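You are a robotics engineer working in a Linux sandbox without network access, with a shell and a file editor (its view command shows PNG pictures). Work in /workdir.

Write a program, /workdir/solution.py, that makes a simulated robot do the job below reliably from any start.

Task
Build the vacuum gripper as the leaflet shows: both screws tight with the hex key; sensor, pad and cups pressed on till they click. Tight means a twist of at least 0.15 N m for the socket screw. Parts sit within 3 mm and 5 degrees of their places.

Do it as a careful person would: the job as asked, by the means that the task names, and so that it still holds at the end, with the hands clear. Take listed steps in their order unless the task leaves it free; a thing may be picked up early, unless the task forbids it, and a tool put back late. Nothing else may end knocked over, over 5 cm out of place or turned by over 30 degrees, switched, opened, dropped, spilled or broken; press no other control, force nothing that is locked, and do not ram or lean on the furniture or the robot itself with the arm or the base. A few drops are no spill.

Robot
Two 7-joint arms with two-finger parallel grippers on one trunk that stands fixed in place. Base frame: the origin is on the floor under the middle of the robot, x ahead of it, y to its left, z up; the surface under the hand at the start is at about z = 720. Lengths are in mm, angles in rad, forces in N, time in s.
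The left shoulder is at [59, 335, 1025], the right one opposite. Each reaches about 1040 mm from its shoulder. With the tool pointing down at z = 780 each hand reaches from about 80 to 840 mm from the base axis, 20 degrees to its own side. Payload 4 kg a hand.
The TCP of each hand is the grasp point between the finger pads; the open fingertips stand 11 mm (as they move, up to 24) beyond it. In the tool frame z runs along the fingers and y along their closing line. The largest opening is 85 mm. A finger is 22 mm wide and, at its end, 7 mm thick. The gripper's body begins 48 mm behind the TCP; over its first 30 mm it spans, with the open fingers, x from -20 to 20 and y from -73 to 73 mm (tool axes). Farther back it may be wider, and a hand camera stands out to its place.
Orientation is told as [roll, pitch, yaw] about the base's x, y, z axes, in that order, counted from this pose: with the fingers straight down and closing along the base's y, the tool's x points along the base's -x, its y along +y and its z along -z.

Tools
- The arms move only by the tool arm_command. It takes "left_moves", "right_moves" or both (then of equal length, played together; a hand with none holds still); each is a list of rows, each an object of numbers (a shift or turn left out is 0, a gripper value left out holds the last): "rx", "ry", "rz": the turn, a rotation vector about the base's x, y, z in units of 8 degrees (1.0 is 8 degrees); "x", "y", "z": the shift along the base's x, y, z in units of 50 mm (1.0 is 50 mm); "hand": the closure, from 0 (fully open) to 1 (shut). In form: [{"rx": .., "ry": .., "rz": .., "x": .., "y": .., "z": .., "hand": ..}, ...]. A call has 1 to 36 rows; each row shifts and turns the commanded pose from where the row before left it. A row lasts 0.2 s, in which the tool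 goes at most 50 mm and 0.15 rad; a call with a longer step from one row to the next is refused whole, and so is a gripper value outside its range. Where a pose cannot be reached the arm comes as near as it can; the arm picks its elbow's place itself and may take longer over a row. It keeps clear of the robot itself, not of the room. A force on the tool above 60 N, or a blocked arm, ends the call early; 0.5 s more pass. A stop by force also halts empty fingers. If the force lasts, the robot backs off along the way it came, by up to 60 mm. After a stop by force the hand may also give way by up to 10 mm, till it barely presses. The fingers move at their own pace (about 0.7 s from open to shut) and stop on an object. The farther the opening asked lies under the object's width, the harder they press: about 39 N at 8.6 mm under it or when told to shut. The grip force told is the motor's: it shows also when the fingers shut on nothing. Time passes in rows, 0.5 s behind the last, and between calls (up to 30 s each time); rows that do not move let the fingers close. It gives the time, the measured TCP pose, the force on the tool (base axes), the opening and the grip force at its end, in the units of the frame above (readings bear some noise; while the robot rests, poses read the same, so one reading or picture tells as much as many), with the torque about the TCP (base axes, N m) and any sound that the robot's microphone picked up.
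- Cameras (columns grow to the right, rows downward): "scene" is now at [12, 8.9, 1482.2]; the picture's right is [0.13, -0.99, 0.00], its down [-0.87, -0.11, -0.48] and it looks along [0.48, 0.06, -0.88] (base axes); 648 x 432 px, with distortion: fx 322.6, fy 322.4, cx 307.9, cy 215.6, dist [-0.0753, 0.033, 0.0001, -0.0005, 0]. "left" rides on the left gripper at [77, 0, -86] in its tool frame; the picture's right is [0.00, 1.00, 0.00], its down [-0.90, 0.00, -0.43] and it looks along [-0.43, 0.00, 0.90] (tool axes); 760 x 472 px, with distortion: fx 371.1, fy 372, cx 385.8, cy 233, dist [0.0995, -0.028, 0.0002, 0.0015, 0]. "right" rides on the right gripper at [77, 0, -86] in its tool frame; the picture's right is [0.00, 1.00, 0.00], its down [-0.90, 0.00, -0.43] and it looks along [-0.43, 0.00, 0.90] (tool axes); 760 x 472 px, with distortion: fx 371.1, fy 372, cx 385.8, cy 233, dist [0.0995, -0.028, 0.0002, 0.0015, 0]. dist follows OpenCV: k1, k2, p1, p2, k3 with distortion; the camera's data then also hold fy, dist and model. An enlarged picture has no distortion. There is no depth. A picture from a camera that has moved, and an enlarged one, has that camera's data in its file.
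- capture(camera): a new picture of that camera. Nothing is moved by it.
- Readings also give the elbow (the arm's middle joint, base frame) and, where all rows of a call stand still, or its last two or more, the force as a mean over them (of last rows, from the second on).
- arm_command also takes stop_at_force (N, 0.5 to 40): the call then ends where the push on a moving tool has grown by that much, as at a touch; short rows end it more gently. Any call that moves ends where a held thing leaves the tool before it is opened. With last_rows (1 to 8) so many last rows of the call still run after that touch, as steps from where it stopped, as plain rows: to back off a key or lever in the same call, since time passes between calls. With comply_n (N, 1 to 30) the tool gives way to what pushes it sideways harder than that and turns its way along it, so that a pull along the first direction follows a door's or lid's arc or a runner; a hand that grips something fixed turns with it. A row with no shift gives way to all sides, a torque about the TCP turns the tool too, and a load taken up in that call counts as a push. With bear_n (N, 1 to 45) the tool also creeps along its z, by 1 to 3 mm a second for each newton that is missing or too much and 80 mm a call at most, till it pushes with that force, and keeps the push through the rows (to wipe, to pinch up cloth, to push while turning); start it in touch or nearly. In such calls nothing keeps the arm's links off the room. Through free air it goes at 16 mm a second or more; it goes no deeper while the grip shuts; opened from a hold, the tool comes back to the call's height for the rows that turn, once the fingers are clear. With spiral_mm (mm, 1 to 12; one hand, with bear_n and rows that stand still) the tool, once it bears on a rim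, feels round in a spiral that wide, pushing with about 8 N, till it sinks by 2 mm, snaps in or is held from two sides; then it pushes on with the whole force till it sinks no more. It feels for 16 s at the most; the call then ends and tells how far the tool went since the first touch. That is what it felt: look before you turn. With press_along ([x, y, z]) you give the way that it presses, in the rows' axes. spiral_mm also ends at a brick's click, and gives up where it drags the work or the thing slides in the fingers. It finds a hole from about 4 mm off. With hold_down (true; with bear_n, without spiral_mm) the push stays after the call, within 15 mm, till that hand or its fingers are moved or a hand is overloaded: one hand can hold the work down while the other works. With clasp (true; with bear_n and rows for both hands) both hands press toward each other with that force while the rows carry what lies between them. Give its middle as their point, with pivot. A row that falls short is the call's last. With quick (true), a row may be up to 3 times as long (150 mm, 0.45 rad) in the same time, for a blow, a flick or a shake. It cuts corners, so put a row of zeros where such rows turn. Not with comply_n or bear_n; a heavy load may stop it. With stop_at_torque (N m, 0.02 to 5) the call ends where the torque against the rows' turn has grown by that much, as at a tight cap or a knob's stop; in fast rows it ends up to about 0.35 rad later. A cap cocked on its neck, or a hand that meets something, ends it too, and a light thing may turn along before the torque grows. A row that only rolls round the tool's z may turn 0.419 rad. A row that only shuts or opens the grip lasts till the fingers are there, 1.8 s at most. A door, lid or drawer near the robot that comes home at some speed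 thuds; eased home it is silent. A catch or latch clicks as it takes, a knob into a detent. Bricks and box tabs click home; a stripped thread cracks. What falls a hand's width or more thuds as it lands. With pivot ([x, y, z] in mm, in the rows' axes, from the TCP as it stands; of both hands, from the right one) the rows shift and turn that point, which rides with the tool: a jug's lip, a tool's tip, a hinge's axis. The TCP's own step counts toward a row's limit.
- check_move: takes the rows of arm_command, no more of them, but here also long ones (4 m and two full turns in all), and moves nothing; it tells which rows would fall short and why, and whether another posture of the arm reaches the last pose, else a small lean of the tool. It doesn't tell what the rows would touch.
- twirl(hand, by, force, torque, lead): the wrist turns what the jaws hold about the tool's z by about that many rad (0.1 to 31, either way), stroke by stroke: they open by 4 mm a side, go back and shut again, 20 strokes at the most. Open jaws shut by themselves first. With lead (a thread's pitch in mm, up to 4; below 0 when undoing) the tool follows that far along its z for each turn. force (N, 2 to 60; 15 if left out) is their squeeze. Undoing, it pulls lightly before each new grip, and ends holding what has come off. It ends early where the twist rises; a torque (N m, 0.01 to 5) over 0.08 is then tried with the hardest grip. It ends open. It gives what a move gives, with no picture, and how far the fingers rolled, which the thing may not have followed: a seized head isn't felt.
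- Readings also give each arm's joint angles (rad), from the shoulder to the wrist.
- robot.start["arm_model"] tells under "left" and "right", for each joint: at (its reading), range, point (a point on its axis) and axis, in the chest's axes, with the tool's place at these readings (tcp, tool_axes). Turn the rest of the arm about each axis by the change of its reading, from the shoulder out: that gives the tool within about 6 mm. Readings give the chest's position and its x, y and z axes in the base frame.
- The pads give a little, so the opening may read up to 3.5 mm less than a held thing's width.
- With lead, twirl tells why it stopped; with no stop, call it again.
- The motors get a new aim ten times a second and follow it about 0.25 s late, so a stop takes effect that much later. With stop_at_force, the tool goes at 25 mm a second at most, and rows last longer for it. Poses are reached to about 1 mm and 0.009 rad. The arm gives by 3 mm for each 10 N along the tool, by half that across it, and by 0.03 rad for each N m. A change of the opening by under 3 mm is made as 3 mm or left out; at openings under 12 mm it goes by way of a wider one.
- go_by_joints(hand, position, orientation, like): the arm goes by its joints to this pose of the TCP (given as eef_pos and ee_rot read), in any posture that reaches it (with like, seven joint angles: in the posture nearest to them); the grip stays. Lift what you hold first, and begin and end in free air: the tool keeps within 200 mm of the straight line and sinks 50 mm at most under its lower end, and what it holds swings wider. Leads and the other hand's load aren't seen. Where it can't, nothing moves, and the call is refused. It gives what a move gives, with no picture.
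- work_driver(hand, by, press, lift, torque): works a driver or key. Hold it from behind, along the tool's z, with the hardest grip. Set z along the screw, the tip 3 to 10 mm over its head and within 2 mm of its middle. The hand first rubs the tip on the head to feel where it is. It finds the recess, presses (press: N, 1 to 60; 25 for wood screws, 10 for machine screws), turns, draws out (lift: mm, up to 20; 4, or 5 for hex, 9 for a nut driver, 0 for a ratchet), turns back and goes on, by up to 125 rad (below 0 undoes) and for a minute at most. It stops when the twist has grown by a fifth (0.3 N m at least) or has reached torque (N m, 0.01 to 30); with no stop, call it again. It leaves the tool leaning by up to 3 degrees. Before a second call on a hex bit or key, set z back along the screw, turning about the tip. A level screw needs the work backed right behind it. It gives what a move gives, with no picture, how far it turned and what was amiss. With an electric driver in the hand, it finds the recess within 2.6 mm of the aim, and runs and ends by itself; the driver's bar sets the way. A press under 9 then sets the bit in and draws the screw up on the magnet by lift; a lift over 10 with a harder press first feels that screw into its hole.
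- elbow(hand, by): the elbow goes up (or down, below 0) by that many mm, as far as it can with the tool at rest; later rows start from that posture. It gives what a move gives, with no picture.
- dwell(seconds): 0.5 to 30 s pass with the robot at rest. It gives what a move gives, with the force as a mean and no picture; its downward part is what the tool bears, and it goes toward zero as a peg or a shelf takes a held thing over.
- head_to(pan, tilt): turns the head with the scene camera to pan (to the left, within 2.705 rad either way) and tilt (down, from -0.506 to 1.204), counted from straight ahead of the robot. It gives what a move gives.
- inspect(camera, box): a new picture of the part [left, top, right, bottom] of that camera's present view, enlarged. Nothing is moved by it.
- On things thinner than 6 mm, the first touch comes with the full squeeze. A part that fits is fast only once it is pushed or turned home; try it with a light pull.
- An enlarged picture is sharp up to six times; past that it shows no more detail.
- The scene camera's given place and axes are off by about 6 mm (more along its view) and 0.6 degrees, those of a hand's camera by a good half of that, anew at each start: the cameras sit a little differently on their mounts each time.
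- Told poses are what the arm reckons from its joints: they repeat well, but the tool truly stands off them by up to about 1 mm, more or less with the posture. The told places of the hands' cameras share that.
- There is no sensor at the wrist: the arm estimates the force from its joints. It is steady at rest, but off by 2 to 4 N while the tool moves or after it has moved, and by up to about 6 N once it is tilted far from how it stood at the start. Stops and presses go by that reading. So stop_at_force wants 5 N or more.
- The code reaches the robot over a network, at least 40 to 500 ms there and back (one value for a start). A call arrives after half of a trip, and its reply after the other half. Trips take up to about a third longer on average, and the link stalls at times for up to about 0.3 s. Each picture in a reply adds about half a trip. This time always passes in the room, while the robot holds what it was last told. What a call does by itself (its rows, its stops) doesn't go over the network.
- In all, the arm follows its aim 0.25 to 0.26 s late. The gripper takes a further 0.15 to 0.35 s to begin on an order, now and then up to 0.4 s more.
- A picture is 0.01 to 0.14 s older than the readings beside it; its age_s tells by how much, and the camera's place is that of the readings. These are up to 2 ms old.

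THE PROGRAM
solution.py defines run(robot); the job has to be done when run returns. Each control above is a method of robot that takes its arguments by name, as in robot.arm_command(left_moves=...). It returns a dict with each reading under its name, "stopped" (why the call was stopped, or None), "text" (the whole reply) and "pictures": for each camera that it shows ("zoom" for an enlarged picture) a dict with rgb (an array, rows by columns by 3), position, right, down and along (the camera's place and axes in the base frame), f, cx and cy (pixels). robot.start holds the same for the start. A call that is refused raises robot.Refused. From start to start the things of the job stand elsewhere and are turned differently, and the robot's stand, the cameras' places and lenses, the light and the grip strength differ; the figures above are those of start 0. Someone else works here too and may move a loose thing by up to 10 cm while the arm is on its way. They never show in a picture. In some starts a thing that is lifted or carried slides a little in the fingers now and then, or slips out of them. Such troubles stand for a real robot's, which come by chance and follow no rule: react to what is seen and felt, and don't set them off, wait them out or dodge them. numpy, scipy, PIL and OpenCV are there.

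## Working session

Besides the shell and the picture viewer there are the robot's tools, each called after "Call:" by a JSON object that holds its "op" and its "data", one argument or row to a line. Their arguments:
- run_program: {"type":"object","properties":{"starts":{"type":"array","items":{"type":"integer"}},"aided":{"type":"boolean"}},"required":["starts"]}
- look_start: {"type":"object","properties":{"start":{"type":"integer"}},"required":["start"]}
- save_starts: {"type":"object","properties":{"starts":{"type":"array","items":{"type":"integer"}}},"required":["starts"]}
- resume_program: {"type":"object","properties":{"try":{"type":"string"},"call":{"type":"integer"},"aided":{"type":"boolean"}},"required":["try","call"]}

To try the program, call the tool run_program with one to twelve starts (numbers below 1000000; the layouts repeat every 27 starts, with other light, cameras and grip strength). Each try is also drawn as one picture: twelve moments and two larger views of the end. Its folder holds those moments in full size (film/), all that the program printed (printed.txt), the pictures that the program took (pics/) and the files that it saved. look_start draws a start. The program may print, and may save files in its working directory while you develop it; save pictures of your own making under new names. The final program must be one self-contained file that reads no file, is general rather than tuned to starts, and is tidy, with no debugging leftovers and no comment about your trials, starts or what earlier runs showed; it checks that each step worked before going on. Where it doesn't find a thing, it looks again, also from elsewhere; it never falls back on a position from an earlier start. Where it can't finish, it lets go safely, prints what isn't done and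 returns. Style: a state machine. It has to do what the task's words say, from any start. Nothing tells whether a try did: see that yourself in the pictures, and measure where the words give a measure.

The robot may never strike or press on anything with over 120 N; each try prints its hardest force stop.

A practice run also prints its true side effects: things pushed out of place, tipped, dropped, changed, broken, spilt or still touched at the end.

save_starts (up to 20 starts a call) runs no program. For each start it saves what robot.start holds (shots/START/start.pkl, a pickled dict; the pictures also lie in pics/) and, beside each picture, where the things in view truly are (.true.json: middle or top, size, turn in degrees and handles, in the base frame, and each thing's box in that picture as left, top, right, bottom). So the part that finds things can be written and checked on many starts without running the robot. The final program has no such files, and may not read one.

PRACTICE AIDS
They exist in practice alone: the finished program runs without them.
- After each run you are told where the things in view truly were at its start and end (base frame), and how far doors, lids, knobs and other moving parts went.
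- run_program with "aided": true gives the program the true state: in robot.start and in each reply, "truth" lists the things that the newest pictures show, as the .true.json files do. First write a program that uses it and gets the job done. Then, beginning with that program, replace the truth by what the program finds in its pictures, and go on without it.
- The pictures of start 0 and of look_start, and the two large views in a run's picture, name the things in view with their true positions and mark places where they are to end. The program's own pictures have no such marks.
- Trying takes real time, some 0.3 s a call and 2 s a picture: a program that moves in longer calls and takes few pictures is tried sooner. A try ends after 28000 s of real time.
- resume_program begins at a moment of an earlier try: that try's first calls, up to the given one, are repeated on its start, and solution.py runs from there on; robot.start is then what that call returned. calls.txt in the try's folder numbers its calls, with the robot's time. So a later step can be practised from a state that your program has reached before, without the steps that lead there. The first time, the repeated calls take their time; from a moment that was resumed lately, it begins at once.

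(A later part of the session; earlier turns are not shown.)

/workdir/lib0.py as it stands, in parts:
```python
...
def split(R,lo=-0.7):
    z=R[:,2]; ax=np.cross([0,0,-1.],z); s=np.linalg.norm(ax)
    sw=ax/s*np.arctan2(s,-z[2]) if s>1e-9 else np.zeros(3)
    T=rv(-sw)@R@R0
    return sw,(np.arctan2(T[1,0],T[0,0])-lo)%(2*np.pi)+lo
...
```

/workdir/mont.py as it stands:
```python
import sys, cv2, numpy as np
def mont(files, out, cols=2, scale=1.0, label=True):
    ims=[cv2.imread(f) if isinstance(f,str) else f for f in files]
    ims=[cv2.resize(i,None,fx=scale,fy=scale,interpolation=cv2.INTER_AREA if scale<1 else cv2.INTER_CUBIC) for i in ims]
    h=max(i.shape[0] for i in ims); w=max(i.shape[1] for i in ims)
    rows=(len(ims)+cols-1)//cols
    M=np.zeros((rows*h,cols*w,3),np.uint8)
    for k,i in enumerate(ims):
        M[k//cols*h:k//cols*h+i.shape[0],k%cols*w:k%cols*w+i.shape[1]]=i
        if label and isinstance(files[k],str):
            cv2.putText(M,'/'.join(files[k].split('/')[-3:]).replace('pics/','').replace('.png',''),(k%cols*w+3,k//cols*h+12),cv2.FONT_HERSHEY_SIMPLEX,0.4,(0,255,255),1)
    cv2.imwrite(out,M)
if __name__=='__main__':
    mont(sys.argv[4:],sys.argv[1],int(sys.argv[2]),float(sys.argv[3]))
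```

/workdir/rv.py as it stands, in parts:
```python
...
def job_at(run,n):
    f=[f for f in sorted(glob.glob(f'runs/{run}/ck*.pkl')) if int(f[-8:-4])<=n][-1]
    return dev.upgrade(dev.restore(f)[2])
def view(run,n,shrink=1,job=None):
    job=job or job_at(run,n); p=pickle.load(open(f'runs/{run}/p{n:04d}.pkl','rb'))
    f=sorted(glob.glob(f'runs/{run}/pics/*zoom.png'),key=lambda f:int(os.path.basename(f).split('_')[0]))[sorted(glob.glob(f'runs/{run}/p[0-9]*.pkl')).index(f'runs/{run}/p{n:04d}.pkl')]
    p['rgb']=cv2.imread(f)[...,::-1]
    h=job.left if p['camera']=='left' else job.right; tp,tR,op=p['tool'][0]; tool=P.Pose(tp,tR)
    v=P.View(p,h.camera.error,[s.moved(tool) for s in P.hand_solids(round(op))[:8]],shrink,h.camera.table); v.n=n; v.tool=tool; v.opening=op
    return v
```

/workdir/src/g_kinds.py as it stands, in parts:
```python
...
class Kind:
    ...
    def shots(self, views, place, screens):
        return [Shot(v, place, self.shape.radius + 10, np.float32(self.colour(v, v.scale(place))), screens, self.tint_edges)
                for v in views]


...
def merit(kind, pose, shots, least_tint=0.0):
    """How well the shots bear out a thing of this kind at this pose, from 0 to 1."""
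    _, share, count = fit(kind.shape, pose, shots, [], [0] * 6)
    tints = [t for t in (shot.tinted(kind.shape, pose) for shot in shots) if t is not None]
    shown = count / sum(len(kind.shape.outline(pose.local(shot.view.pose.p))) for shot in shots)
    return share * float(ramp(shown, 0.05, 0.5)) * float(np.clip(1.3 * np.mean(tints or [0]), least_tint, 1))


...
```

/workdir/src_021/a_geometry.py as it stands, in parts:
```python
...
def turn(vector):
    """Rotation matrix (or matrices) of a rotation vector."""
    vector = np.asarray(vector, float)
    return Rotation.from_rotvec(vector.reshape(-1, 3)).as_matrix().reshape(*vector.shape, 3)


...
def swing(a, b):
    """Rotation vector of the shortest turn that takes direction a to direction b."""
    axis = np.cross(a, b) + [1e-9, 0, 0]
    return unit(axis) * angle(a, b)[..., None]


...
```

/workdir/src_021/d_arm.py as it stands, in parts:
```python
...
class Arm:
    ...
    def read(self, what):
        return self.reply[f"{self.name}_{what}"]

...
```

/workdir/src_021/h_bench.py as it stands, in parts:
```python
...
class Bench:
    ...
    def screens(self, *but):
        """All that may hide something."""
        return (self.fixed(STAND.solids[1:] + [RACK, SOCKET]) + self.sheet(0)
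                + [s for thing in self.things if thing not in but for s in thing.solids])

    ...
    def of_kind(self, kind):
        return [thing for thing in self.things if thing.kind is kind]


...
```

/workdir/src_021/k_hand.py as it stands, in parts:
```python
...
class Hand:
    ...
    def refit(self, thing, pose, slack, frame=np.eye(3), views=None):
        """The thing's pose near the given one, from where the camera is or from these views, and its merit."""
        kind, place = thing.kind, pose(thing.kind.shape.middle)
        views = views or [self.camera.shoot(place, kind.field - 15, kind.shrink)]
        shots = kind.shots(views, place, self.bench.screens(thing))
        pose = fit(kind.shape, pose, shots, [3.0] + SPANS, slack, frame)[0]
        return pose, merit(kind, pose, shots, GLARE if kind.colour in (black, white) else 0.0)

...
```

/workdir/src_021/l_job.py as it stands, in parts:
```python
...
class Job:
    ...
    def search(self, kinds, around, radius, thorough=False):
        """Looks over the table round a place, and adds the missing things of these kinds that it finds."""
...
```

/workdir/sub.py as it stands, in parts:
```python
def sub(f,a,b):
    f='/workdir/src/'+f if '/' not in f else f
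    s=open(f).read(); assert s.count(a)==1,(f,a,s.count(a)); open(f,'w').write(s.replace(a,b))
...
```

```bash
cd /workdir && cat t31.py; cat t30.py; cat rv.py; cat sub.py; cat mock.py
```

```text
from rv import *
np.set_printoptions(precision=1,suppress=True,linewidth=200)
ims=[]
for f in sorted(glob.glob('runs/021_*/log.txt')):
    run=f[5:-8]; L=open(f).read().split('\n')
    for i,l in enumerate(L):
        if re.search(r'  drive R screw',l):
            blk=L[i:i+16]; txt='\n'.join(blk)
            w=re.search(r' *(\d+) +[\d.]+ +measure_work R -> None <([-\d.]+) ([-\d.]+) ([-\d.]+)',txt); d=re.search(r'work_driver.*turned: ([\d.]+)(\S*)',txt)
            g=re.search(r'measure_key R -> None <([-\d.]+) ([-\d.]+) ([-\d.]+)',L[i-1])
            if not(w and d and g): continue
            n=int(w[1]); job=job_at(run,n); v=view(run,n,1,job); plate=P.Pose([float(w[k]) for k in(2,3,4)])
            true=np.array([round((plate.p[0]-595)/50)*50+595,round((plate.p[1]+30)/50)*50-30])
            sx=float(re.search(r'screw\[ *([\d.]+)',l)[1]); seat=P.SCREW_SEATS[0 if sx>true[0] else 1]
            K=P.KINDS['screw']; pose=seat.pose(plate)
            grip=np.array([float(g[k]) for k in (1,2,3)]); key=v.tool@P.Pose(grip,P.DOWNWARD)
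            sh=K.shots([v],pose(K.shape.middle),[s.moved(key) for s in P.KEY.solids]+[s.moved(plate) for s in P.PLATE.solids[:1]])
            p2,share,_=P.fit(K.shape,pose,sh,[3]+P.SPANS,[2,2,0,0,0,0])
            t2,s2,_=P.fit(P.KEY_TIP,key,[P.Shot(v,key.p,5,screens=[P.HANDLE.moved(key)])],P.SPANS,[2,2,0,0,0,0])
            print(run[4:],n,seat.place[0],'plate-true',plate.p[:2]-true,'screw-seat',(p2.p-pose.p)[:2],f'{share:.2f}','tip',grip[:2],'tipmoved',(t2.p-key.p)[:2],f'{s2:.2f}','MISS' if float(d[1])<2 and 'stopped' in d[2] else '')
import glob,re,numpy as np,sys
np.set_printoptions(precision=1,suppress=True,linewidth=200)
A=[]
for f in sorted(glob.glob('runs/021_*/log.txt')+glob.glob('runs/018_*/log.txt')):
    L=open(f).read().split('\n'); st={}; rows=[]; val=None
    for i,l in enumerate(L):
        m=re.search(r'calibrate ([LR]) .*-> [\d.]+ <([-\d.]+) ([-\d.]+)',l)
        if m: st[m[1]]=np.array([float(m[2]),float(m[3]),769.2])
        m=re.search(r'refit plate ([\d.]+) moved \[(.*?)\]',l)
        if m and 'measure_work' in L[i+1]:
            w=re.search(r'measure_work ([LR]) -> None <([-\d.]+) ([-\d.]+) ([-\d.]+) t(\d+)@\S+ y(\S+)>',L[i+1])
            d=np.array([float(w[k]) for k in (2,3,4)])-st[w[1]]
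            rows.append((int(l.split()[0]),w[1],float(m[1]),d,np.array(m[2].split(),float)))
    if not rows: continue
    D=np.array([r[3] for r in rows]); med={h:np.median([r[3] for r in rows if r[1]==h] or [[0,0,0]],0) for h in 'LR'}
    print(f[5:-8],'med L',med['L'],'R',med['R'],'val %.2f min %.2f'%(np.median([r[2] for r in rows]),min(r[2] for r in rows)),' '.join(f'{r[0]}{r[1]}:{r[2]:.2f}{r[3]-med[r[1]]}' for r in rows if np.linalg.norm(r[3]-med[r[1]])>1.5)[:330])
"""Reload pictures of a run as views."""
import glob,pickle,os,re,json,numpy as np,cv2,prog as P,dev
def job_at(run,n):
    f=[f for f in sorted(glob.glob(f'runs/{run}/ck*.pkl')) if int(f[-8:-4])<=n][-1]
    return dev.upgrade(dev.restore(f)[2])
def view(run,n,shrink=1,job=None):
    job=job or job_at(run,n); p=pickle.load(open(f'runs/{run}/p{n:04d}.pkl','rb'))
    f=sorted(glob.glob(f'runs/{run}/pics/*zoom.png'),key=lambda f:int(os.path.basename(f).split('_')[0]))[sorted(glob.glob(f'runs/{run}/p[0-9]*.pkl')).index(f'runs/{run}/p{n:04d}.pkl')]
    p['rgb']=cv2.imread(f)[...,::-1]
    h=job.left if p['camera']=='left' else job.right; tp,tR,op=p['tool'][0]; tool=P.Pose(tp,tR)
    v=P.View(p,h.camera.error,[s.moved(tool) for s in P.hand_solids(round(op))[:8]],shrink,h.camera.table); v.n=n; v.tool=tool; v.opening=op
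    return v
def sub(f,a,b):
    f='/workdir/src/'+f if '/' not in f else f
    s=open(f).read(); assert s.count(a)==1,(f,a,s.count(a)); open(f,'w').write(s.replace(a,b))
def cut(f,a,b,new):
    """replace from marker a up to (not including) marker b"""
    f='/workdir/src/'+f if '/' not in f else f
    s=open(f).read(); assert s.count(a)==1,(f,a,s.count(a)); i=s.index(a); j=s.index(b,i+1) if b else len(s)
    open(f,'w').write(s[:i]+new+s[j:])
"""Ideal kinematic robot with blind vision, to exercise code paths."""
from rv import *
import sys,os,random
from scipy.spatial.transform import Rotation
run,n,seed=sys.argv[1],int(sys.argv[2]),int(sys.argv[3]); random.seed(seed); pf=float(sys.argv[4])
class Fake:
    class Refused(Exception): pass
    def rep(s,**k): return dict(s.r,stopped=k.get('stopped'),text=k.get('text',''),turned=12.)
    def arm_command(s,stop_at_force=None,**k):
        for h in ('left','right'):
            rows=k.get(h+'_moves',[])
            if stop_at_force and random.random()<pf: rows=rows[:len(rows)//2]
            for row in rows:
                s.r[h+'_eef_pos']=list(np.array(s.r[h+'_eef_pos'])+50*np.array([row.get(a,0) for a in 'xyz']))
                s.r[h+'_ee_rot']=list((Rotation.from_rotvec(np.radians(8)*np.array([row.get(a,0) for a in ('rx','ry','rz')]))*Rotation.from_euler('xyz',s.r[h+'_ee_rot'])).as_euler('xyz'))
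                if 'hand' in row:
                    H=getattr(job,h); w=85*(1-row['hand']); s.r[h+'_opening']=job.take.hold.width-1 if job.take and abs(w-(job.take.hold.width-job.take.hold.squeeze))<.1 and w<s.r[h+'_opening'] and random.random()>pf/2 else w; s.r[h+'_grip_force']=30
                if getattr(job,h).held and random.random()<pf/60: s.r[h+'_opening']=0; return s.rep(stopped='the held thing left the tool')
        return s.rep(text='heard: snap' if s.r['left_opening']*s.r['right_opening']==0 and random.random()>pf*3 else '')
    def dwell(s,**k): return s.rep()
    def elbow(s,**k): return s.rep()
    def work_driver(s,**k):
        x=random.random()
        if x<pf: return s.rep(stopped='no recess')
        if x<0.6: return s.rep()
        s.r['right_eef_pos']=[*s.r['right_eef_pos'][:2],873]; return s.rep(stopped='the twist has grown')
    def inspect(s,camera,box):
        h=getattr(job,camera); c=h.arm.pose@h.camera.mount; z=760/(box[2]-box[0])
        return dict(text='',pictures=dict(zoom=dict(rgb=np.random.randint(90,100,(472,760,3)),position=c.p,right=c.R[:,0],down=c.R[:,1],along=c.R[:,2],f=371*z,cx=(386-box[0])*z,cy=(233-box[1])*z)))
F=Fake(); dev.S.rb=dev.Robot.__new__(dev.Robot); dev.S.rb._r=F; dev.S.rb.Refused=F.Refused
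job=job_at(run,n); F.r=dict(job.left.arm.reply); F.r.update({k:v for k,v in job.right.arm.reply.items() if k.startswith('right')})
os.makedirs('/tmp/mock',exist_ok=True); os.chdir('/tmp/mock'); dev.S.log=open('log.txt','w'); dev.S.job=job
refit=P.Hand.refit
def rf(h,thing,pose,*a,**k):
    refit(h,thing,pose,*a,**k); return pose,0.9 if random.random()>pf or (thing is h.held and thing.kind.big) else 0.1
P.Hand.refit=rf
def rec(kind,views,place,bench,*but,quick=False): return (but[0].pose,0.9) if but else (None,0)
P.recognise=rec
P.Arm.raise_elbow=lambda a:None
dev.install(); job.find_bench=job.choose; job.run()
```

```bash
cd /workdir && time python3 t31.py; python3 t30.py
```

```text
start12 425 21.0 plate-true [ 0.5 -0.4] screw-seat [0.2 0.4] 0.85 tip [-0.6  0.1] tipmoved [-0.1  0.1] 0.83 
start12 454 -21.0 plate-true [0.3 0.1] screw-seat [0.2 0.2] 0.82 tip [-1.7  0.5] tipmoved [-0.2  0.1] 1.00 
start12 471 -21.0 plate-true [ 0.4 -0.1] screw-seat [0.2 0.2] 0.86 tip [-0.4  0.5] tipmoved [ 0.  -0.2] 1.00 
start13 513 21.0 plate-true [0.1 0. ] screw-seat [0.  0.2] 0.75 tip [-1.1  0.4] tipmoved [-0.2  0.1] 0.83 
start13 540 -21.0 plate-true [ 0.  -0.1] screw-seat [0.2 0.2] 0.90 tip [-2.2 -0.1] tipmoved [-0.  -0.4] 0.89 
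start14 367 21.0 plate-true [-0.2 -0.7] screw-seat [-0.1  0.4] 0.89 tip [ 0.4 -0.1] tipmoved [-0.4 -0.5] 1.00 
start14 430 -21.0 plate-true [ 0.1 -0.6] screw-seat [0.3 0.5] 0.91 tip [-0.2  0.1] tipmoved [-0.  -0.1] 1.00 
start15 415 21.0 plate-true [ 1.3 -0.3] screw-seat [-0.6  0.2] 0.83 tip [-0.   0.5] tipmoved [-0.1  0.5] 0.94 
start15 439 -21.0 plate-true [ 1.2 -0.3] screw-seat [-0.4  0.2] 0.85 tip [-1.  -0.5] tipmoved [ 0.  -0.4] 1.00 
start16 408 21.0 plate-true [0.4 0.7] screw-seat [-0.3 -0.6] 0.85 tip [0.  0.2] tipmoved [-0.2  0.5] 0.93 
start16 584 -21.0 plate-true [0.5 0.9] screw-seat [-0.4 -0.8] 0.89 tip [-0.9  0.8] tipmoved [0.1 0.2] 1.00 MISS
start16 599 -21.0 plate-true [0.5 0.8] screw-seat [-0.5 -0.8] 0.88 tip [-1.   0.2] tipmoved [0. 0.] 0.90 MISS
start16 616 -21.0 plate-true [0.5 1.1] screw-seat [-0.5 -0.9] 0.89 tip [-0.9  0.4] tipmoved [-0.3  0.1] 1.00 
start18 452 21.0 plate-true [-0.2 -0.3] screw-seat [0.  0.3] 0.73 tip [0.4 0.6] tipmoved [-0.3  0.7] 1.00 MISS
start18 468 21.0 plate-true [-0.2  0. ] screw-seat [-0.   0.2] 0.81 tip [ 0.6 -0.1] tipmoved [-0.1  0.5] 1.00 
start18 481 21.0 plate-true [-0.1  0. ] screw-seat [0.3 0.4] 0.86 tip [ 1.3 -0.2] tipmoved [1.1 0.9] 0.72 
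start18 506 -21.0 plate-true [-0.4  0. ] screw-seat [0.  0.1] 0.89 tip [-0.3 -0.1] tipmoved [-0.4  0.2] 1.00 
start27 405 21.0 plate-true [0.9 1.7] screw-seat [-0.5 -0.6] 0.83 tip [-0.4  0.2] tipmoved [0.2 0.6] 1.00 
start27 430 -21.0 plate-true [1.1 1.8] screw-seat [-0.4 -0.8] 0.87 tip [-0.6 -0.3] tipmoved [0.1 0.3] 1.00 MISS
start27 447 -21.0 plate-true [1.1 2. ] screw-seat [-0.5 -0.8] 0.88 tip [-0.4 -0.3] tipmoved [-0.2  0.2] 1.00 MISS
start27 463 -21.0 plate-true [1.2 2. ] screw-seat [-0.4 -0.8] 0.90 tip [-0.9 -0.2] tipmoved [-0.1  0.2] 1.00 MISS
start27 520 -21.0 plate-true [1.1 1.9] screw-seat [-0.3 -0.8] 0.87 tip [2.3 0.3] tipmoved [-0.1  0.2] 1.00 MISS
start27 534 -21.0 plate-true [1.1 1.7] screw-seat [-0.4 -0.8] 0.88 tip [ 1.7 -0.3] tipmoved [0.3 0.1] 1.00 MISS
start27 551 -21.0 plate-true [1.  1.9] screw-seat [-0.5 -0.9] 0.88 tip [ 2.1 -0.4] tipmoved [-0.   0.1] 1.00 MISS
start27 607 -21.0 plate-true [1.  1.9] screw-seat [-0.4 -0.8] 0.88 tip [1.2 0.1] tipmoved [-0.   0.1] 1.00 MISS
start27 621 -21.0 plate-true [0.9 2. ] screw-seat [-0.3 -0.8] 0.90 tip [ 1.2 -0.2] tipmoved [-0.1  0.3] 1.00 MISS
start27 636 -21.0 plate-true [1.  1.9] screw-seat [-0.2 -0.7] 0.87 tip [ 1.6 -0.4] tipmoved [-0.4 -0.4] 1.00 
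start35 363 21.0 plate-true [-0.8 -1. ] screw-seat [0.2 0.4] 0.81 tip [ 0.3 -0.6] tipmoved [ 0.  -0.2] 0.83 
start35 389 -21.0 plate-true [-0.7 -0.9] screw-seat [0.4 0.3] 0.82 tip [-0.7  0.1] tipmoved [-0.  -0.1] 1.00 
start39 482 21.0 plate-true [-0.4 -0.2] screw-seat [-0.2  0.3] 0.93 tip [0.2 0. ] tipmoved [1.2 0.9] 1.00 MISS
start39 499 21.0 plate-true [-0.6 -0.2] screw-seat [0.  0.2] 0.92 tip [0.2 0. ] tipmoved [0.7 0.9] 1.00 
start39 525 -21.0 plate-true [-0.6  0.2] screw-seat [0.  0.2] 0.84 tip [0.2 0. ] tipmoved [0.2 0.9] 1.00 
start4 438 21.0 plate-true [-1.1  0.2] screw-seat [0.2 0.2] 0.80 tip [-0.   0.4] tipmoved [-0.4  0.2] 1.00 
start4 460 -21.0 plate-true [-1.  0.] screw-seat [0.2 0.1] 0.85 tip [-0.2  0.3] tipmoved [-0.5  0.2] 1.00 
start42 662 21.0 plate-true [-0.6 -1.6] screw-seat [0.2 0.4] 0.88 tip [-0.8 -0.4] tipmoved [-0.4 -0.1] 0.77 
start42 684 21.0 plate-true [-0.7 -1.3] screw-seat [1.6 0.9] 0.63 tip [-1.6 -0. ] tipmoved [-0.1 -0.2] 0.62 
start42 699 -21.0 plate-true [-0.7 -1.1] screw-seat [0.2 0.2] 0.84 tip [-0.9  0. ] tipmoved [-0.5 -0.3] 1.00 
018_start0 med L [-0.2  0.1  0. ] R [0.3 0.6 0.4] val 0.43 min 0.00 
018_start10 med L [ 0.3 -0.5  0.3] R [0.2 0.2 0.2] val 0.54 min 0.00 
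018_start11 med L [ 0.1 -0.7  0.5] R [ 0.3 -0.4  0.7] val 0.43 min 0.13 
018_start12 med L [-0.9 -1.   0.4] R [ 0.5 -0.1  0.8] val 0.52 min 0.29 
018_start13 med L [ 0.5 -0.1  0.2] R [-0.3  0.1  0. ] val 0.49 min 0.10 
018_start14 med L [-0.1 -0.8  0.3] R [ 0.2 -0.1  0. ] val 0.46 min 0.09 701L:0.44[1.  1.3 0. ]
018_start15 med L [ 0.4 -0.1  0.1] R [ 0.8 -0.5  0.3] val 0.43 min 0.00 
018_start16 med L [-0.3  0.4  0.3] R [0.1 0.6 0.6] val 0.50 min 0.00 
018_start17 med L [-0.5 -0.1  0.6] R [0.3 0.  0.4] val 0.41 min 0.01 
018_start19 med L [-0.6  0.   0.3] R [-0.1  0.5  0.7] val 0.40 min 0.00 
018_start4 med L [0. 0. 0.] R [-0.1  0.1  0.1] val 0.68 min 0.24 
018_start8 med L [-0.4 -0.1  0.4] R [ 0.1  0.5 -0.1] val 0.48 min 0.11 
021_start12 med L [-0.4 -0.4  0.1] R [-4.3  5.2 -0.8] val 0.30 min 0.00 425R:0.65[ 4.4 -5.   0.8] 454R:0.66[ 4.2 -4.5  1.3] 471R:0.63[ 4.3 -4.7  1.4] 593R:0.55[ 4.2 -5.1  1.3] 658R:0.50[ 4.2 -5.5  1.2] 745R:0.39[ 4.1 -5.1  1.9] 793R:0.62[ 4.1 -5.2  1.3] 859R:0.24[ 4.1 -5.2  1.3] 898R:0.48[ 4.1 -5.2  1.3] 942R:0.41[ 1.7 -1.9  0.7]
021_start13 med L [ 0.1 -0.5  0.2] R [-0.4 -0.4  0.1] val 0.47 min 0.14 
021_start14 med L [ 0.3 -1.3  0.8] R [ 0.1 -0.2  0.5] val 0.43 min 0.19 338L:0.72[-0.8  1.4 -0.5] 536L:0.22[-0.8  1.4 -0.5]
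021_start15 med L [ 0.3 -0.5  0.3] R [ 0.3 -0.2  0.2] val 0.40 min 0.00 366R:0.72[-1.5  1.6 -0.3] 375R:0.70[-1.4  1.8 -0.5] 384R:0.74[-1.3  1.7 -0.4]
021_start16 med L [0.4 0.6 0.3] R [0.7 0.9 0.6] val 0.48 min 0.05 1156L:0.34[ 1.1  0.8 -1.5] 1165L:0.35[ 1.7  0.9 -1.8]
021_start18 med L [ 0.  -0.8  0.3] R [ 0.6 -0.1  0.5] val 0.51 min 0.18 
021_start27 med L [0.4 0.5 0.1] R [1.2 1.6 0.8] val 0.54 min 0.00 372R:0.73[-2.3 -0.4 -0.3] 381R:0.72[-2.2 -0.2 -0.2]
021_start35 med L [-0.1 -0.4  0.2] R [ 0.  -0.1  0.7] val 0.47 min 0.10 
021_start39 med L [-0.1 -0.7  0.7] R [ 0.4 -0.2  0.5] val 0.43 min 0.23 1257R:0.31[ 0.9 -0.7 -1.2]
021_start4 med L [ 0.1 -0.4  0.6] R [ 0.1 -0.4  0.4] val 0.45 min 0.08 
021_start42 med L [-0.1 -0.3  0.4] R [ 0.1 -0.3  0.2] val 0.40 min 0.00 
real	0m3.112s
user	0m2.747s
sys	0m0.255s
```

```bash
cd /workdir && cat > t34.py <<'EOF'
from rv import *
from multiprocessing import Pool
np.set_printoptions(precision=1,suppress=True,linewidth=200)
def one(f):
    run=f[5:-8]; L=open(f).read().split('\n'); datum={}; out=[]
    for i,l in enumerate(L):
        m=re.search(r'refit plate ([\d.]+) moved',l)
        if m and 'measure_work' in L[i+1]:
            n=int(l.split()[0]); h=re.search(r'measure_work ([LR])',L[i+1])[1]
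            job=job_at(run,n); v=view(run,n,1,job); H=job.left if h=='L' else job.right
            plate=[t for t in job.bench.of_kind(P.KINDS['plate'])][0]
            nominal=H.stand+P.UP*P.PLATE_LEVEL
            d=datum.setdefault(h,nominal)
            pose,val=H.refit(plate,d,[1.5,1.5,1,.003,.003,.02],views=[v])
            st=np.array([(*s,41) for s in P.STEMS])
            off=np.linalg.norm(pose(st)-d(st),axis=1).max(); offn=np.linalg.norm(pose(st)-nominal(st),axis=1).max()
            if val>0.55: datum[h]=pose
            out.append((run,n,h,val,off,offn,pose.p-nominal.p,np.degrees(pose.yaw-nominal.yaw)))
    return out
if __name__=='__main__':
    R=sum(Pool(2).map(one,sorted(glob.glob('runs/021_*/log.txt'))),[])
    V=np.array([r[3:6] for r in R])
    for lo,hi in((0,.15),(.15,.25),(.25,.35),(.35,.45),(.45,.55),(.55,1)):
        s=V[(V[:,0]>=lo)&(V[:,0]<hi)]
        if len(s): print(lo,hi,len(s),'off datum',np.percentile(s[:,1],[50,80,95,100]),'off nominal',np.percentile(s[:,2],[50,80,95,100]))
    for r in R:
        if r[3]>.25 and (r[4]>1.8 or r[5]>2.6): print(*r[:3],'%.2f %.1f %.1f'%r[3:6],r[6],'%.1f'%r[7])
EOF
time python3 t34.py
```

```text
0 0.15 20 off datum [2.1 3.1 3.2 3.4] off nominal [2.3 3.1 3.2 3.2]
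0.15 0.25 28 off datum [0.8 1.1 2.5 2.6] off nominal [1.2 1.5 2.5 2.6]
0.25 0.35 44 off datum [0.7 3.5 4.7 5.3] off nominal [1.1 1.8 4.9 5.5]
0.35 0.45 45 off datum [0.8 1.4 3.6 5.1] off nominal [0.9 1.4 3.5 5.3]
0.45 0.55 56 off datum [0.7 1.1 3.8 4.4] off nominal [1.  1.3 3.9 4.4]
0.55 1 66 off datum [0.8 1.2 2.2 4.1] off nominal [1.1 1.8 2.3 4.3]
021_start12 942 R 0.38 5.1 5.3 [-2.7  4.   0. ] 0.4
021_start12 951 R 0.37 3.5 3.6 [-2.2  2.8 -0.4] 0.1
021_start12 960 R 0.35 5.0 5.2 [-2.8  4.  -0.1] 0.3
021_start12 969 R 0.33 4.7 4.9 [-2.8  3.7 -0.2] 0.3
021_start12 978 R 0.34 4.5 4.7 [-2.7  3.5 -0.3] 0.3
021_start12 987 R 0.40 5.0 5.2 [-2.9  3.8 -0.2] 0.3
021_start12 996 R 0.34 5.3 5.5 [-3.   4.2 -0. ] 0.3
021_start12 1031 R 0.43 3.1 3.3 [-2.2  1.9 -0.9] 0.0
021_start12 1040 R 0.46 3.7 3.9 [-2.5  2.6 -1.2] 0.0
021_start12 1048 R 0.55 4.4 4.4 [-2.9  3.1 -1.3] 0.1
021_start12 1057 R 0.53 4.0 4.1 [-2.8  2.7 -1.3] 0.0
021_start12 1066 R 0.53 3.9 4.1 [-2.6  2.5 -1.5] 0.0
021_start12 1075 R 0.51 3.6 3.7 [-2.3  2.5 -1.3] 0.0
021_start12 1084 R 0.57 4.1 4.3 [-2.9  2.7 -1.3] -0.0
021_start12 1292 R 0.33 3.8 1.6 [-0.8  0.1 -0.4] -0.3
021_start12 1301 R 0.33 3.8 1.8 [-0.7  0.2 -0.8] -0.3
021_start12 1310 R 0.27 3.4 1.7 [-1.   0.3 -0.6] -0.2
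021_start12 1318 R 0.29 3.8 1.5 [-0.5  0.1 -0.6] -0.2
021_start12 1324 R 0.34 3.8 1.1 [-0.5  0.3 -0.1] -0.2
021_start12 1333 R 0.37 3.6 1.7 [-0.7  0.1 -0.7] -0.2
021_start12 1342 R 0.35 3.9 1.8 [-0.7  0.  -0.8] -0.3
021_start14 620 L 0.34 2.2 2.2 [ 0.4 -1.7  0.9] 0.3
021_start14 667 L 0.34 1.9 2.3 [ 0.1 -1.6  0.9] 0.4
021_start14 801 L 0.61 2.3 2.4 [ 0.7 -1.7  1. ] 0.3
021_start15 366 R 0.73 1.8 1.8 [-1.1  1.4 -0.1] 0.1
021_start15 415 R 0.43 2.2 0.9 [ 0.4 -0.2  0.1] 0.0
021_start15 439 R 0.56 2.4 1.1 [ 0.3 -0.2  0.4] -0.0
021_start16 1156 L 0.33 2.5 2.8 [ 1.7  1.4 -1.3] 0.0
021_start16 1165 L 0.40 2.8 1.8 [-1.3 -0.3 -0.8] -0.4
021_start27 372 R 0.70 1.8 1.8 [-1.1  1.2  0.5] -0.1
021_start27 405 R 0.52 2.2 2.0 [1.2 1.6 0.4] -0.0
021_start27 430 R 0.71 2.3 2.2 [1.3 1.6 0.8] -0.1
021_start39 1257 R 0.32 2.0 2.2 [ 1.2 -0.7 -0.7] -0.6
real	0m18.808s
user	0m34.570s
sys	0m0.630s
```

```bash
cd /workdir && python3 mont.py v/a.png 2 1 runs/021_start12/o0898_plate.jpg runs/021_start12/o0942_plate.jpg runs/021_start12/o1084_plate.jpg runs/021_start12/o1292_plate.jpg; ./lg 021_start12 930 1110 170 | grep -v " go " | head -70
```

```text
 930 1839.4 plan cup[444. 61.1 729.1] .. -> [6.36 (right at <451.7 56.2 727.1 t78@147 y147> tool <432.8 68.4 749.1 t156@-33 y-33> w20 way1) (right at <544.9 -30.8 804.9 t
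 930 1839.4 plan cup[ 609. -164.9 729.4] .. -> [8.12 (right at <601.4 -159.7 727.8 t80@-35 y-157> tool <615.2 -176.0 752.3 t142@128 y-22> w20 way1) (right at <544.9 -30.8
 930 1839.4 pick 
 932 1846.0 . elbow {'hand': 'right', 'by': 200} [417.7 78.4 790.6] F [ 1.5 -0.8 -0.1]
 934 1847.1 refit cup 0.72 moved [-0.6 0.2 0. ] turned0.3 err[-0.5 0.3 0.1] tilt79
 935 1849.7 feel right <432.4 68.6 749.1 t156@-33 y-33> -> 0.00 at[431.8 68.3 749. ] F[ 1.4 -0.1 0.1] op28.9 
 935 1849.7 settle right <432.4 68.6 749.1 t156@-33 y-33> 0.70 -> None off[-0.6 -0.3 -0.1] 
 936 1851.8 set_width right 11.50 -> None op15.3 gf15.7 F[ 1.8 -0.4 0. ] 
 938 1854.4 insert 
 938 1854.4 insert R cup at (-50, 50)
 940 1861.2 still_holds R -> True op15.3 gf16.1 
 941 1861.2 refit cup 0.68 moved [ 0.1 0.1 -0.8] turned1.3 err[-0. 0.6 -0.8] tilt3
 941 1861.2 measure_grip R -> 1.07 <12.8 0.1 29.5 t125@180 y-180> cup[545. -31.4 841.2] op15.30 err[-0. 0.6 -0.8] tilt3 
 942 1861.2 refit plate 0.41 moved [-2.3 3.3 -0.6] turned0.3 err[-2.2 5.7 -0.4] tilt0
 943 1863.4 feel right <532.9 -13.6 841.2 t125@-57 y122> -> -0.78 at[532.4 -13.6 840.5] F[1.8 0. 0.4] op15.3 
 946 1866.5 settle right <532.9 -13.6 841.2 t125@-57 y122> 0.35 -> None off[-0.2 0. -0.1] 
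 947 1868.2 . arm_command {'stop_at_force': 6.0} stopped in row 4 (right hand): the force on the tool changed by as much as was asked; the commanded pose now lies on the 
 947 1868.2 feel right <532.9 -13.6 831.5 t125@-57 y122> step=3 -> 5.47 at[532.8 -12.9 837. ] F[-0.5 0.9 -0.1] op15.3 
 947 1868.2 lower R <532.9 -13.6 831.5 t125@-57 y122> 5.70 -> False 
 949 1870.5 still_holds R -> True op15.3 gf16.4 
 950 1870.5 refit cup 0.63 moved [-0. 0. -0.1] turned0.3 err[ 0.4 0.1 -1.2] tilt1
 950 1870.5 measure_grip R -> 0.18 <12.9 0.0 29.5 t124@180 y-180> cup[542.4 -27.9 842.8] op15.30 err[ 0.4 0.1 -1.2] tilt1 
 951 1870.5 refit plate 0.30 moved [-0.8 1.9 0.5] turned0.2 err[-3. 7.6 0. ] tilt0
 952 1872.4 feel right <531.0 -10.5 841.9 t124@-57 y122> -> -0.55 at[530.9 -9.6 841.5] F[ 1. -0.9 0.7] op15.3 
 955 1875.5 settle right <531.0 -10.5 841.9 t124@-57 y122> 0.35 -> None off[-0. -0.1 -0.4] 
 956 1877.1 . arm_command {'stop_at_force': 6.0} stopped in row 4 (right hand): the force on the tool changed by as much as was asked; the commanded pose now lies on the 
 956 1877.1 feel right <531.0 -10.5 832.2 t124@-57 y122> step=3 -> 5.01 at[531. -10.3 837.2] F[ 2.3 -2. 2.8] op15.3 
 956 1877.1 lower R <531.0 -10.5 832.2 t124@-57 y122> 5.70 -> False 
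 958 1879.4 still_holds R -> True op15.3 gf15.8 
 959 1879.4 refit cup 0.71 moved [-0.1 -0. -0.2] turned0.2 err[-0.2 0.1 -0.6] tilt1
 959 1879.4 measure_grip R -> 0.23 <13.1 -0.0 29.5 t124@180 y-180> cup[539.8 -24.9 842.4] op15.30 err[-0.2 0.1 -0.6] tilt1 
 960 1879.4 refit plate 0.31 moved [-0.2 0.3 0.1] turned0.0 err[-3.2 7.9 0.1] tilt0
 961 1881.4 feel right <532.6 -12.9 842.1 t124@-57 y122> -> 0.63 at[532.8 -13.1 842.8] F[0.9 0. 0.2] op15.3 
 964 1884.4 settle right <532.6 -12.9 842.1 t124@-57 y122> 0.35 -> None off[-0.9 -0.6 -0.2] 
 965 1886.0 . arm_command {'stop_at_force': 6.0} stopped in row 4 (right hand): the force on the tool changed by as much as was asked; the commanded pose now lies on the 
 965 1886.0 feel right <532.6 -12.9 832.4 t124@-57 y122> step=3 -> 4.80 at[533.1 -12.9 837.3] F[ 0.9 -1.6 2.6] op15.3 
 965 1886.0 lower R <532.6 -12.9 832.4 t124@-57 y122> 5.70 -> False 
 967 1888.3 still_holds R -> True op15.3 gf16.2 
 968 1888.3 refit cup 0.68 moved [-0.2 -0.1 0.4] turned0.1 err[-0.1 0.8 -1.1] tilt1
 968 1888.3 measure_grip R -> 0.52 <12.7 -0.3 29.3 t124@180 y180> cup[541.9 -27.2 842.9] op15.30 err[-0.1 0.8 -1.1] tilt1 
 969 1888.3 refit plate 0.31 moved [-0.2 -0. -0. ] turned0.0 err[-3.4 7.9 0.1] tilt0
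 970 1890.3 feel right <530.2 -11.5 841.7 t124@-57 y122> -> 0.45 at[530.4 -11.8 842.1] F[ 1.9 -0.4 1.7] op15.3 
 973 1893.3 settle right <530.2 -11.5 841.7 t124@-57 y122> 0.35 -> None off[ 0.4 0.1 -0.2] 
 974 1894.9 . arm_command {'stop_at_force': 6.0} stopped in row 4 (right hand): the force on the tool changed by as much as was asked; the commanded pose now lies on the 
 974 1894.9 feel right <530.2 -11.5 832.0 t124@-57 y122> step=3 -> 4.89 at[529.8 -11.4 836.9] F[ 1.3 -0.3 0.2] op15.3 
 974 1894.9 lower R <530.2 -11.5 832.0 t124@-57 y122> 5.70 -> False 
 976 1897.2 still_holds R -> True op15.3 gf16.6 
 977 1897.2 refit cup 0.63 moved [-0.1 0. -0.4] turned0.2 err[-0.3 0.2 -0.2] tilt1
 977 1897.2 measure_grip R -> 0.45 <13.1 -0.4 29.5 t124@180 y180> cup[538.7 -25.8 842.8] op15.30 err[-0.3 0.2 -0.2] tilt1 
 978 1897.2 refit plate 0.28 moved [-0.2 -0. -0.1] turned0.1 err[-3.6 7.9 0. ] tilt0
 979 1899.2 feel right <532.4 -10.1 842.2 t125@-57 y122> -> -0.20 at[532.8 -10.3 842. ] F[ 1.6 -2.4 -0.6] op15.3 
 982 1902.3 settle right <532.4 -10.1 842.2 t125@-57 y122> 0.35 -> None off[-0.1 0.2 -0.2] 
 983 1903.9 . arm_command {'stop_at_force': 6.0} stopped in row 4 (right hand): the force on the tool changed by as much as was asked; the commanded pose now lies on the 
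 983 1903.9 feel right <532.4 -10.1 832.5 t125@-57 y122> step=3 -> 4.63 at[532.4 -10. 837.1] F[ 1. -2.7 -0.1] op15.3 
 983 1903.9 lower R <532.4 -10.1 832.5 t125@-57 y122> 5.70 -> False 
 985 1906.2 still_holds R -> True op15.3 gf16.2 
 986 1906.2 refit cup 0.63 moved [0.1 0.1 0.4] turned0.1 err[-0.8 0.3 -0.3] tilt1
 986 1906.2 measure_grip R -> 0.47 <12.7 -0.2 29.3 t125@179 y180> cup[541.2 -24.7 842.7] op15.30 err[-0.8 0.3 -0.3] tilt1 
 987 1906.2 refit plate 0.31 moved [0.2 0. 0. ] turned0.0 err[-3.4 7.9 0. ] tilt0
 988 1908.2 feel right <530.9 -13.1 841.8 t125@-57 y122> -> 0.81 at[531.3 -12.4 842.5] F[-0.6 -0.9 0.5] op15.3 
 991 1911.3 settle right <530.9 -13.1 841.8 t125@-57 y122> 0.35 -> None off[-0.3 -0.6 -0.1] 
 992 1912.8 . arm_command {'stop_at_force': 6.0} stopped in row 4 (right hand): the force on the tool changed by as much as was asked; the commanded pose now lies on the 
 992 1912.8 feel right <530.9 -13.1 832.1 t125@-57 y122> step=3 -> 4.76 at[531.5 -13. 836.9] F[ 1. -0.5 1.7] op15.3 
 992 1912.8 lower R <530.9 -13.1 832.1 t125@-57 y122> 5.70 -> False 
 994 1915.1 still_holds R -> True op15.3 gf16.3 
 995 1915.1 refit cup 0.62 moved [-0.2 -0.1 -0.4] turned0.1 err[-0.2 0.5 -0.4] tilt1
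 995 1915.1 measure_grip R -> 0.49 <13.1 -0.4 29.5 t124@179 y180> cup[540.8 -27.5 842.6] op15.30 err[-0.2 0.5 -0.4] tilt1 
 996 1915.1 refit plate 0.30 moved [-0.2 0.1 0. ] turned0.1 err[-3.6 8. 0.1] tilt0
 997 1917.1 feel right <533.4 -11.4 842.3 t125@-57 y121> -> 0.50 at[533.3 -11.3 842.8] F[ 1.6 -0.9 1.7] op15.3 
1000 1920.1 settle right <533.4 -11.4 842.3 t125@-57 y121> 0.35 -> None off[ 0.2 0.3 -0.9] 
```

View /workdir/v/a.png

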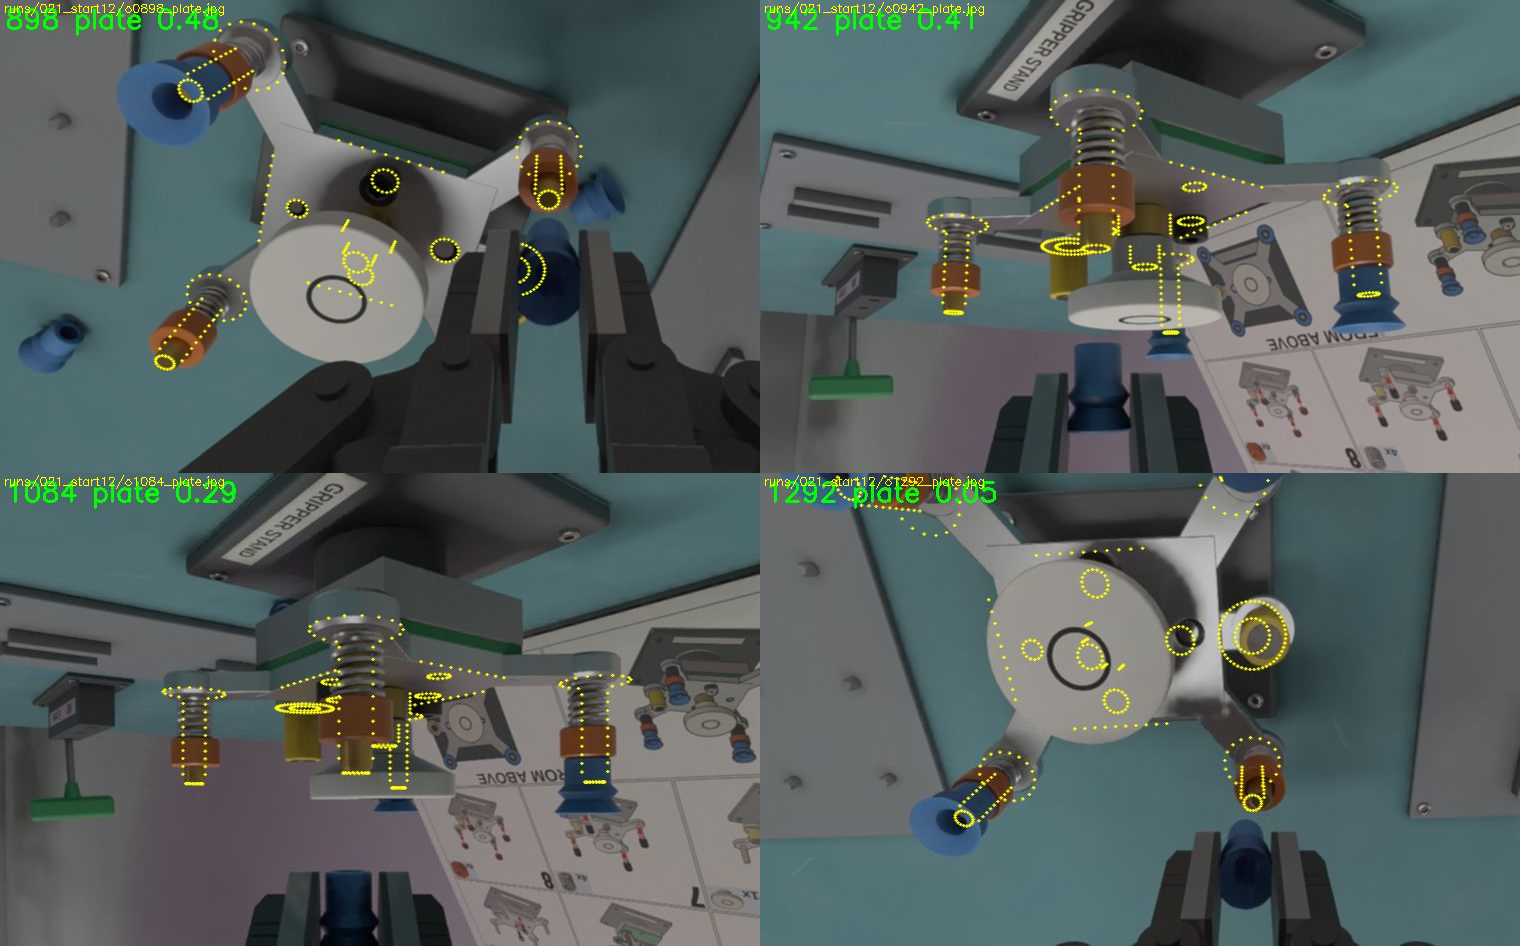

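```bash
cd /workdir && python3 - <<'EOF'
from sub import *
sub('./t34.py',"pose,val=H.refit(plate,d,[1.5,1.5,1,.003,.003,.02],views=[v])",
"""pose,val=myfit(H,plate,d,v)""")
sub('./t34.py',"def one(f):","""import sys
DEP=float(sys.argv[1])
def myfit(H,plate,d,v):
    fr=P.turn(P.swing(P.UP,v.pose.p-d(P.UP*15)))
    k=plate.kind; shots=k.shots([v],d(k.shape.middle),H.bench.screens(plate))
    pose=d
    pose=P.fit(k.shape,pose,shots,[3.0]+P.SPANS,[1.5,1.5,DEP,0,0,0],fr)[0]
    pose=P.fit(k.shape,pose,shots,P.SPANS[1:],[0.3,0.3,0.1,0.003,0.003,0.02])[0]
    return pose,P.merit(k,pose,shots)
def one(f):""")
EOF
python3 t34.py 0.3; python3 t34.py 0.1
```

```text
0 0.15 22 off datum [0.5 0.7 1.8 2.5] off nominal [1.1 1.3 2.  2.3]
0.15 0.25 27 off datum [0.7 1.1 2.2 2.6] off nominal [1.  1.4 2.2 2.2]
0.25 0.35 41 off datum [0.7 1.8 2.  2.2] off nominal [1.  1.7 2.1 2.2]
0.35 0.45 62 off datum [0.7 1.3 2.1 2.2] off nominal [0.9 1.3 1.8 2.1]
0.45 0.55 43 off datum [0.6 0.8 0.9 2.2] off nominal [0.8 1.1 1.8 2.3]
0.55 1 64 off datum [0.7 1.1 1.7 2.3] off nominal [1.  1.8 2.2 2.3]
021_start12 942 R 0.35 1.8 1.7 [-0.9  0.2 -1. ] 0.0
021_start12 951 R 0.28 1.8 1.8 [-0.8  0.4 -1.1] -0.1
021_start12 960 R 0.35 1.9 2.1 [-1.1  0.2 -1.1] -0.2
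021_start12 969 R 0.29 2.0 1.9 [-1.   0.1 -1.1] -0.0
021_start12 978 R 0.27 2.0 1.7 [-0.5  0.6 -1.2] 0.5
021_start12 987 R 0.33 1.9 2.1 [-1.2  0.1 -1.1] -0.1
021_start12 996 R 0.29 1.9 2.0 [-1.1  0.2 -1.1] -0.1
021_start12 1031 R 0.35 1.9 1.8 [-0.7  0.2 -1.2] 0.3
021_start12 1048 R 0.38 2.0 1.6 [-0.5  0.2 -1.2] 0.4
021_start12 1066 R 0.38 2.1 2.1 [-0.5  0.3 -1.5] -0.2
021_start12 1075 R 0.37 1.9 1.6 [-0.2  0.4 -1.2] 0.4
021_start12 1084 R 0.35 2.1 1.9 [-0.6  0.3 -1.4] -0.1
021_start14 620 L 0.33 2.2 2.1 [ 0.3 -1.7  0.4] 0.3
021_start14 667 L 0.33 1.9 2.2 [ 0.1 -1.6  0.6] 0.4
021_start14 801 L 0.60 2.2 2.1 [ 0.4 -1.7  0.3] 0.3
021_start15 415 R 0.43 2.1 0.9 [ 0.3 -0.2 -0.2] 0.0
021_start15 439 R 0.56 2.3 0.9 [ 0.3 -0.3  0.1] -0.0
021_start16 1156 L 0.42 2.2 1.7 [-0.2  0.7 -1.4] 0.1
021_start16 1165 L 0.45 2.1 1.6 [-0.1  0.6 -1.4] 0.1
021_start27 405 R 0.49 2.2 1.8 [ 1.1  1.6 -0.1] -0.0
021_start27 430 R 0.67 2.3 2.1 [1.3 1.6 0.2] -0.1
0 0.15 23 off datum [0.5 1.  1.8 2.3] off nominal [1.1 1.3 2.2 2.4]
0.15 0.25 27 off datum [0.7 1.7 2.1 2.4] off nominal [0.9 1.7 2.1 2.3]
0.25 0.35 47 off datum [0.7 1.7 1.9 2.1] off nominal [1.1 1.6 2.1 2.2]
0.35 0.45 64 off datum [0.7 1.4 1.9 2. ] off nominal [0.8 1.4 1.9 2.1]
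0.45 0.55 36 off datum [0.5 0.8 1.9 2.2] off nominal [0.8 1.1 1.7 1.9]
0.55 1 62 off datum [0.6 1.1 1.2 2.3] off nominal [1.  1.6 2.  2.1]
021_start12 969 R 0.30 1.8 1.8 [-1.   0.1 -1.1] -0.0
021_start12 1048 R 0.39 1.9 1.6 [-0.4  0.3 -1.2] 0.5
021_start12 1066 R 0.38 2.0 2.1 [-0.5  0.3 -1.5] -0.2
021_start12 1084 R 0.36 1.9 2.0 [-0.6  0.3 -1.4] -0.2
021_start14 620 L 0.32 2.1 2.0 [ 0.2 -1.8 -0.1] 0.3
021_start14 667 L 0.28 1.8 2.1 [ 0.2 -1.5  0. ] 0.5
021_start14 801 L 0.55 2.1 2.0 [ 0.2 -1.7 -0.1] 0.3
021_start15 415 R 0.42 1.9 1.1 [ 0.3 -0.2 -0.4] 0.0
021_start15 439 R 0.55 2.1 0.8 [ 0.3 -0.3 -0.1] -0.0
021_start15 605 R 0.25 1.9 0.8 [ 0.1 -0.3 -0. ] -0.0
021_start15 625 R 0.40 2.0 1.7 [-0.  -0.1 -1. ] -0.2
021_start15 709 R 0.42 2.0 1.6 [-0.  -0.1 -0.9] -0.2
021_start15 730 R 0.33 1.9 0.9 [0.2 0.  0.3] -0.0
021_start15 752 R 0.33 1.9 1.0 [-0.  -0.1 -0.4] -0.1
021_start15 916 R 0.29 2.0 2.2 [ 0.4  1.  -1.6] 0.3
021_start16 1156 L 0.42 1.9 1.7 [-0.2  0.7 -1.4] 0.1
021_start16 1165 L 0.45 1.9 1.6 [-0.1  0.6 -1.5] 0.1
021_start27 405 R 0.48 2.2 1.9 [ 1.   1.6 -0.7] 0.0
021_start27 430 R 0.63 2.3 2.1 [ 1.2  1.6 -0.4] -0.1
```

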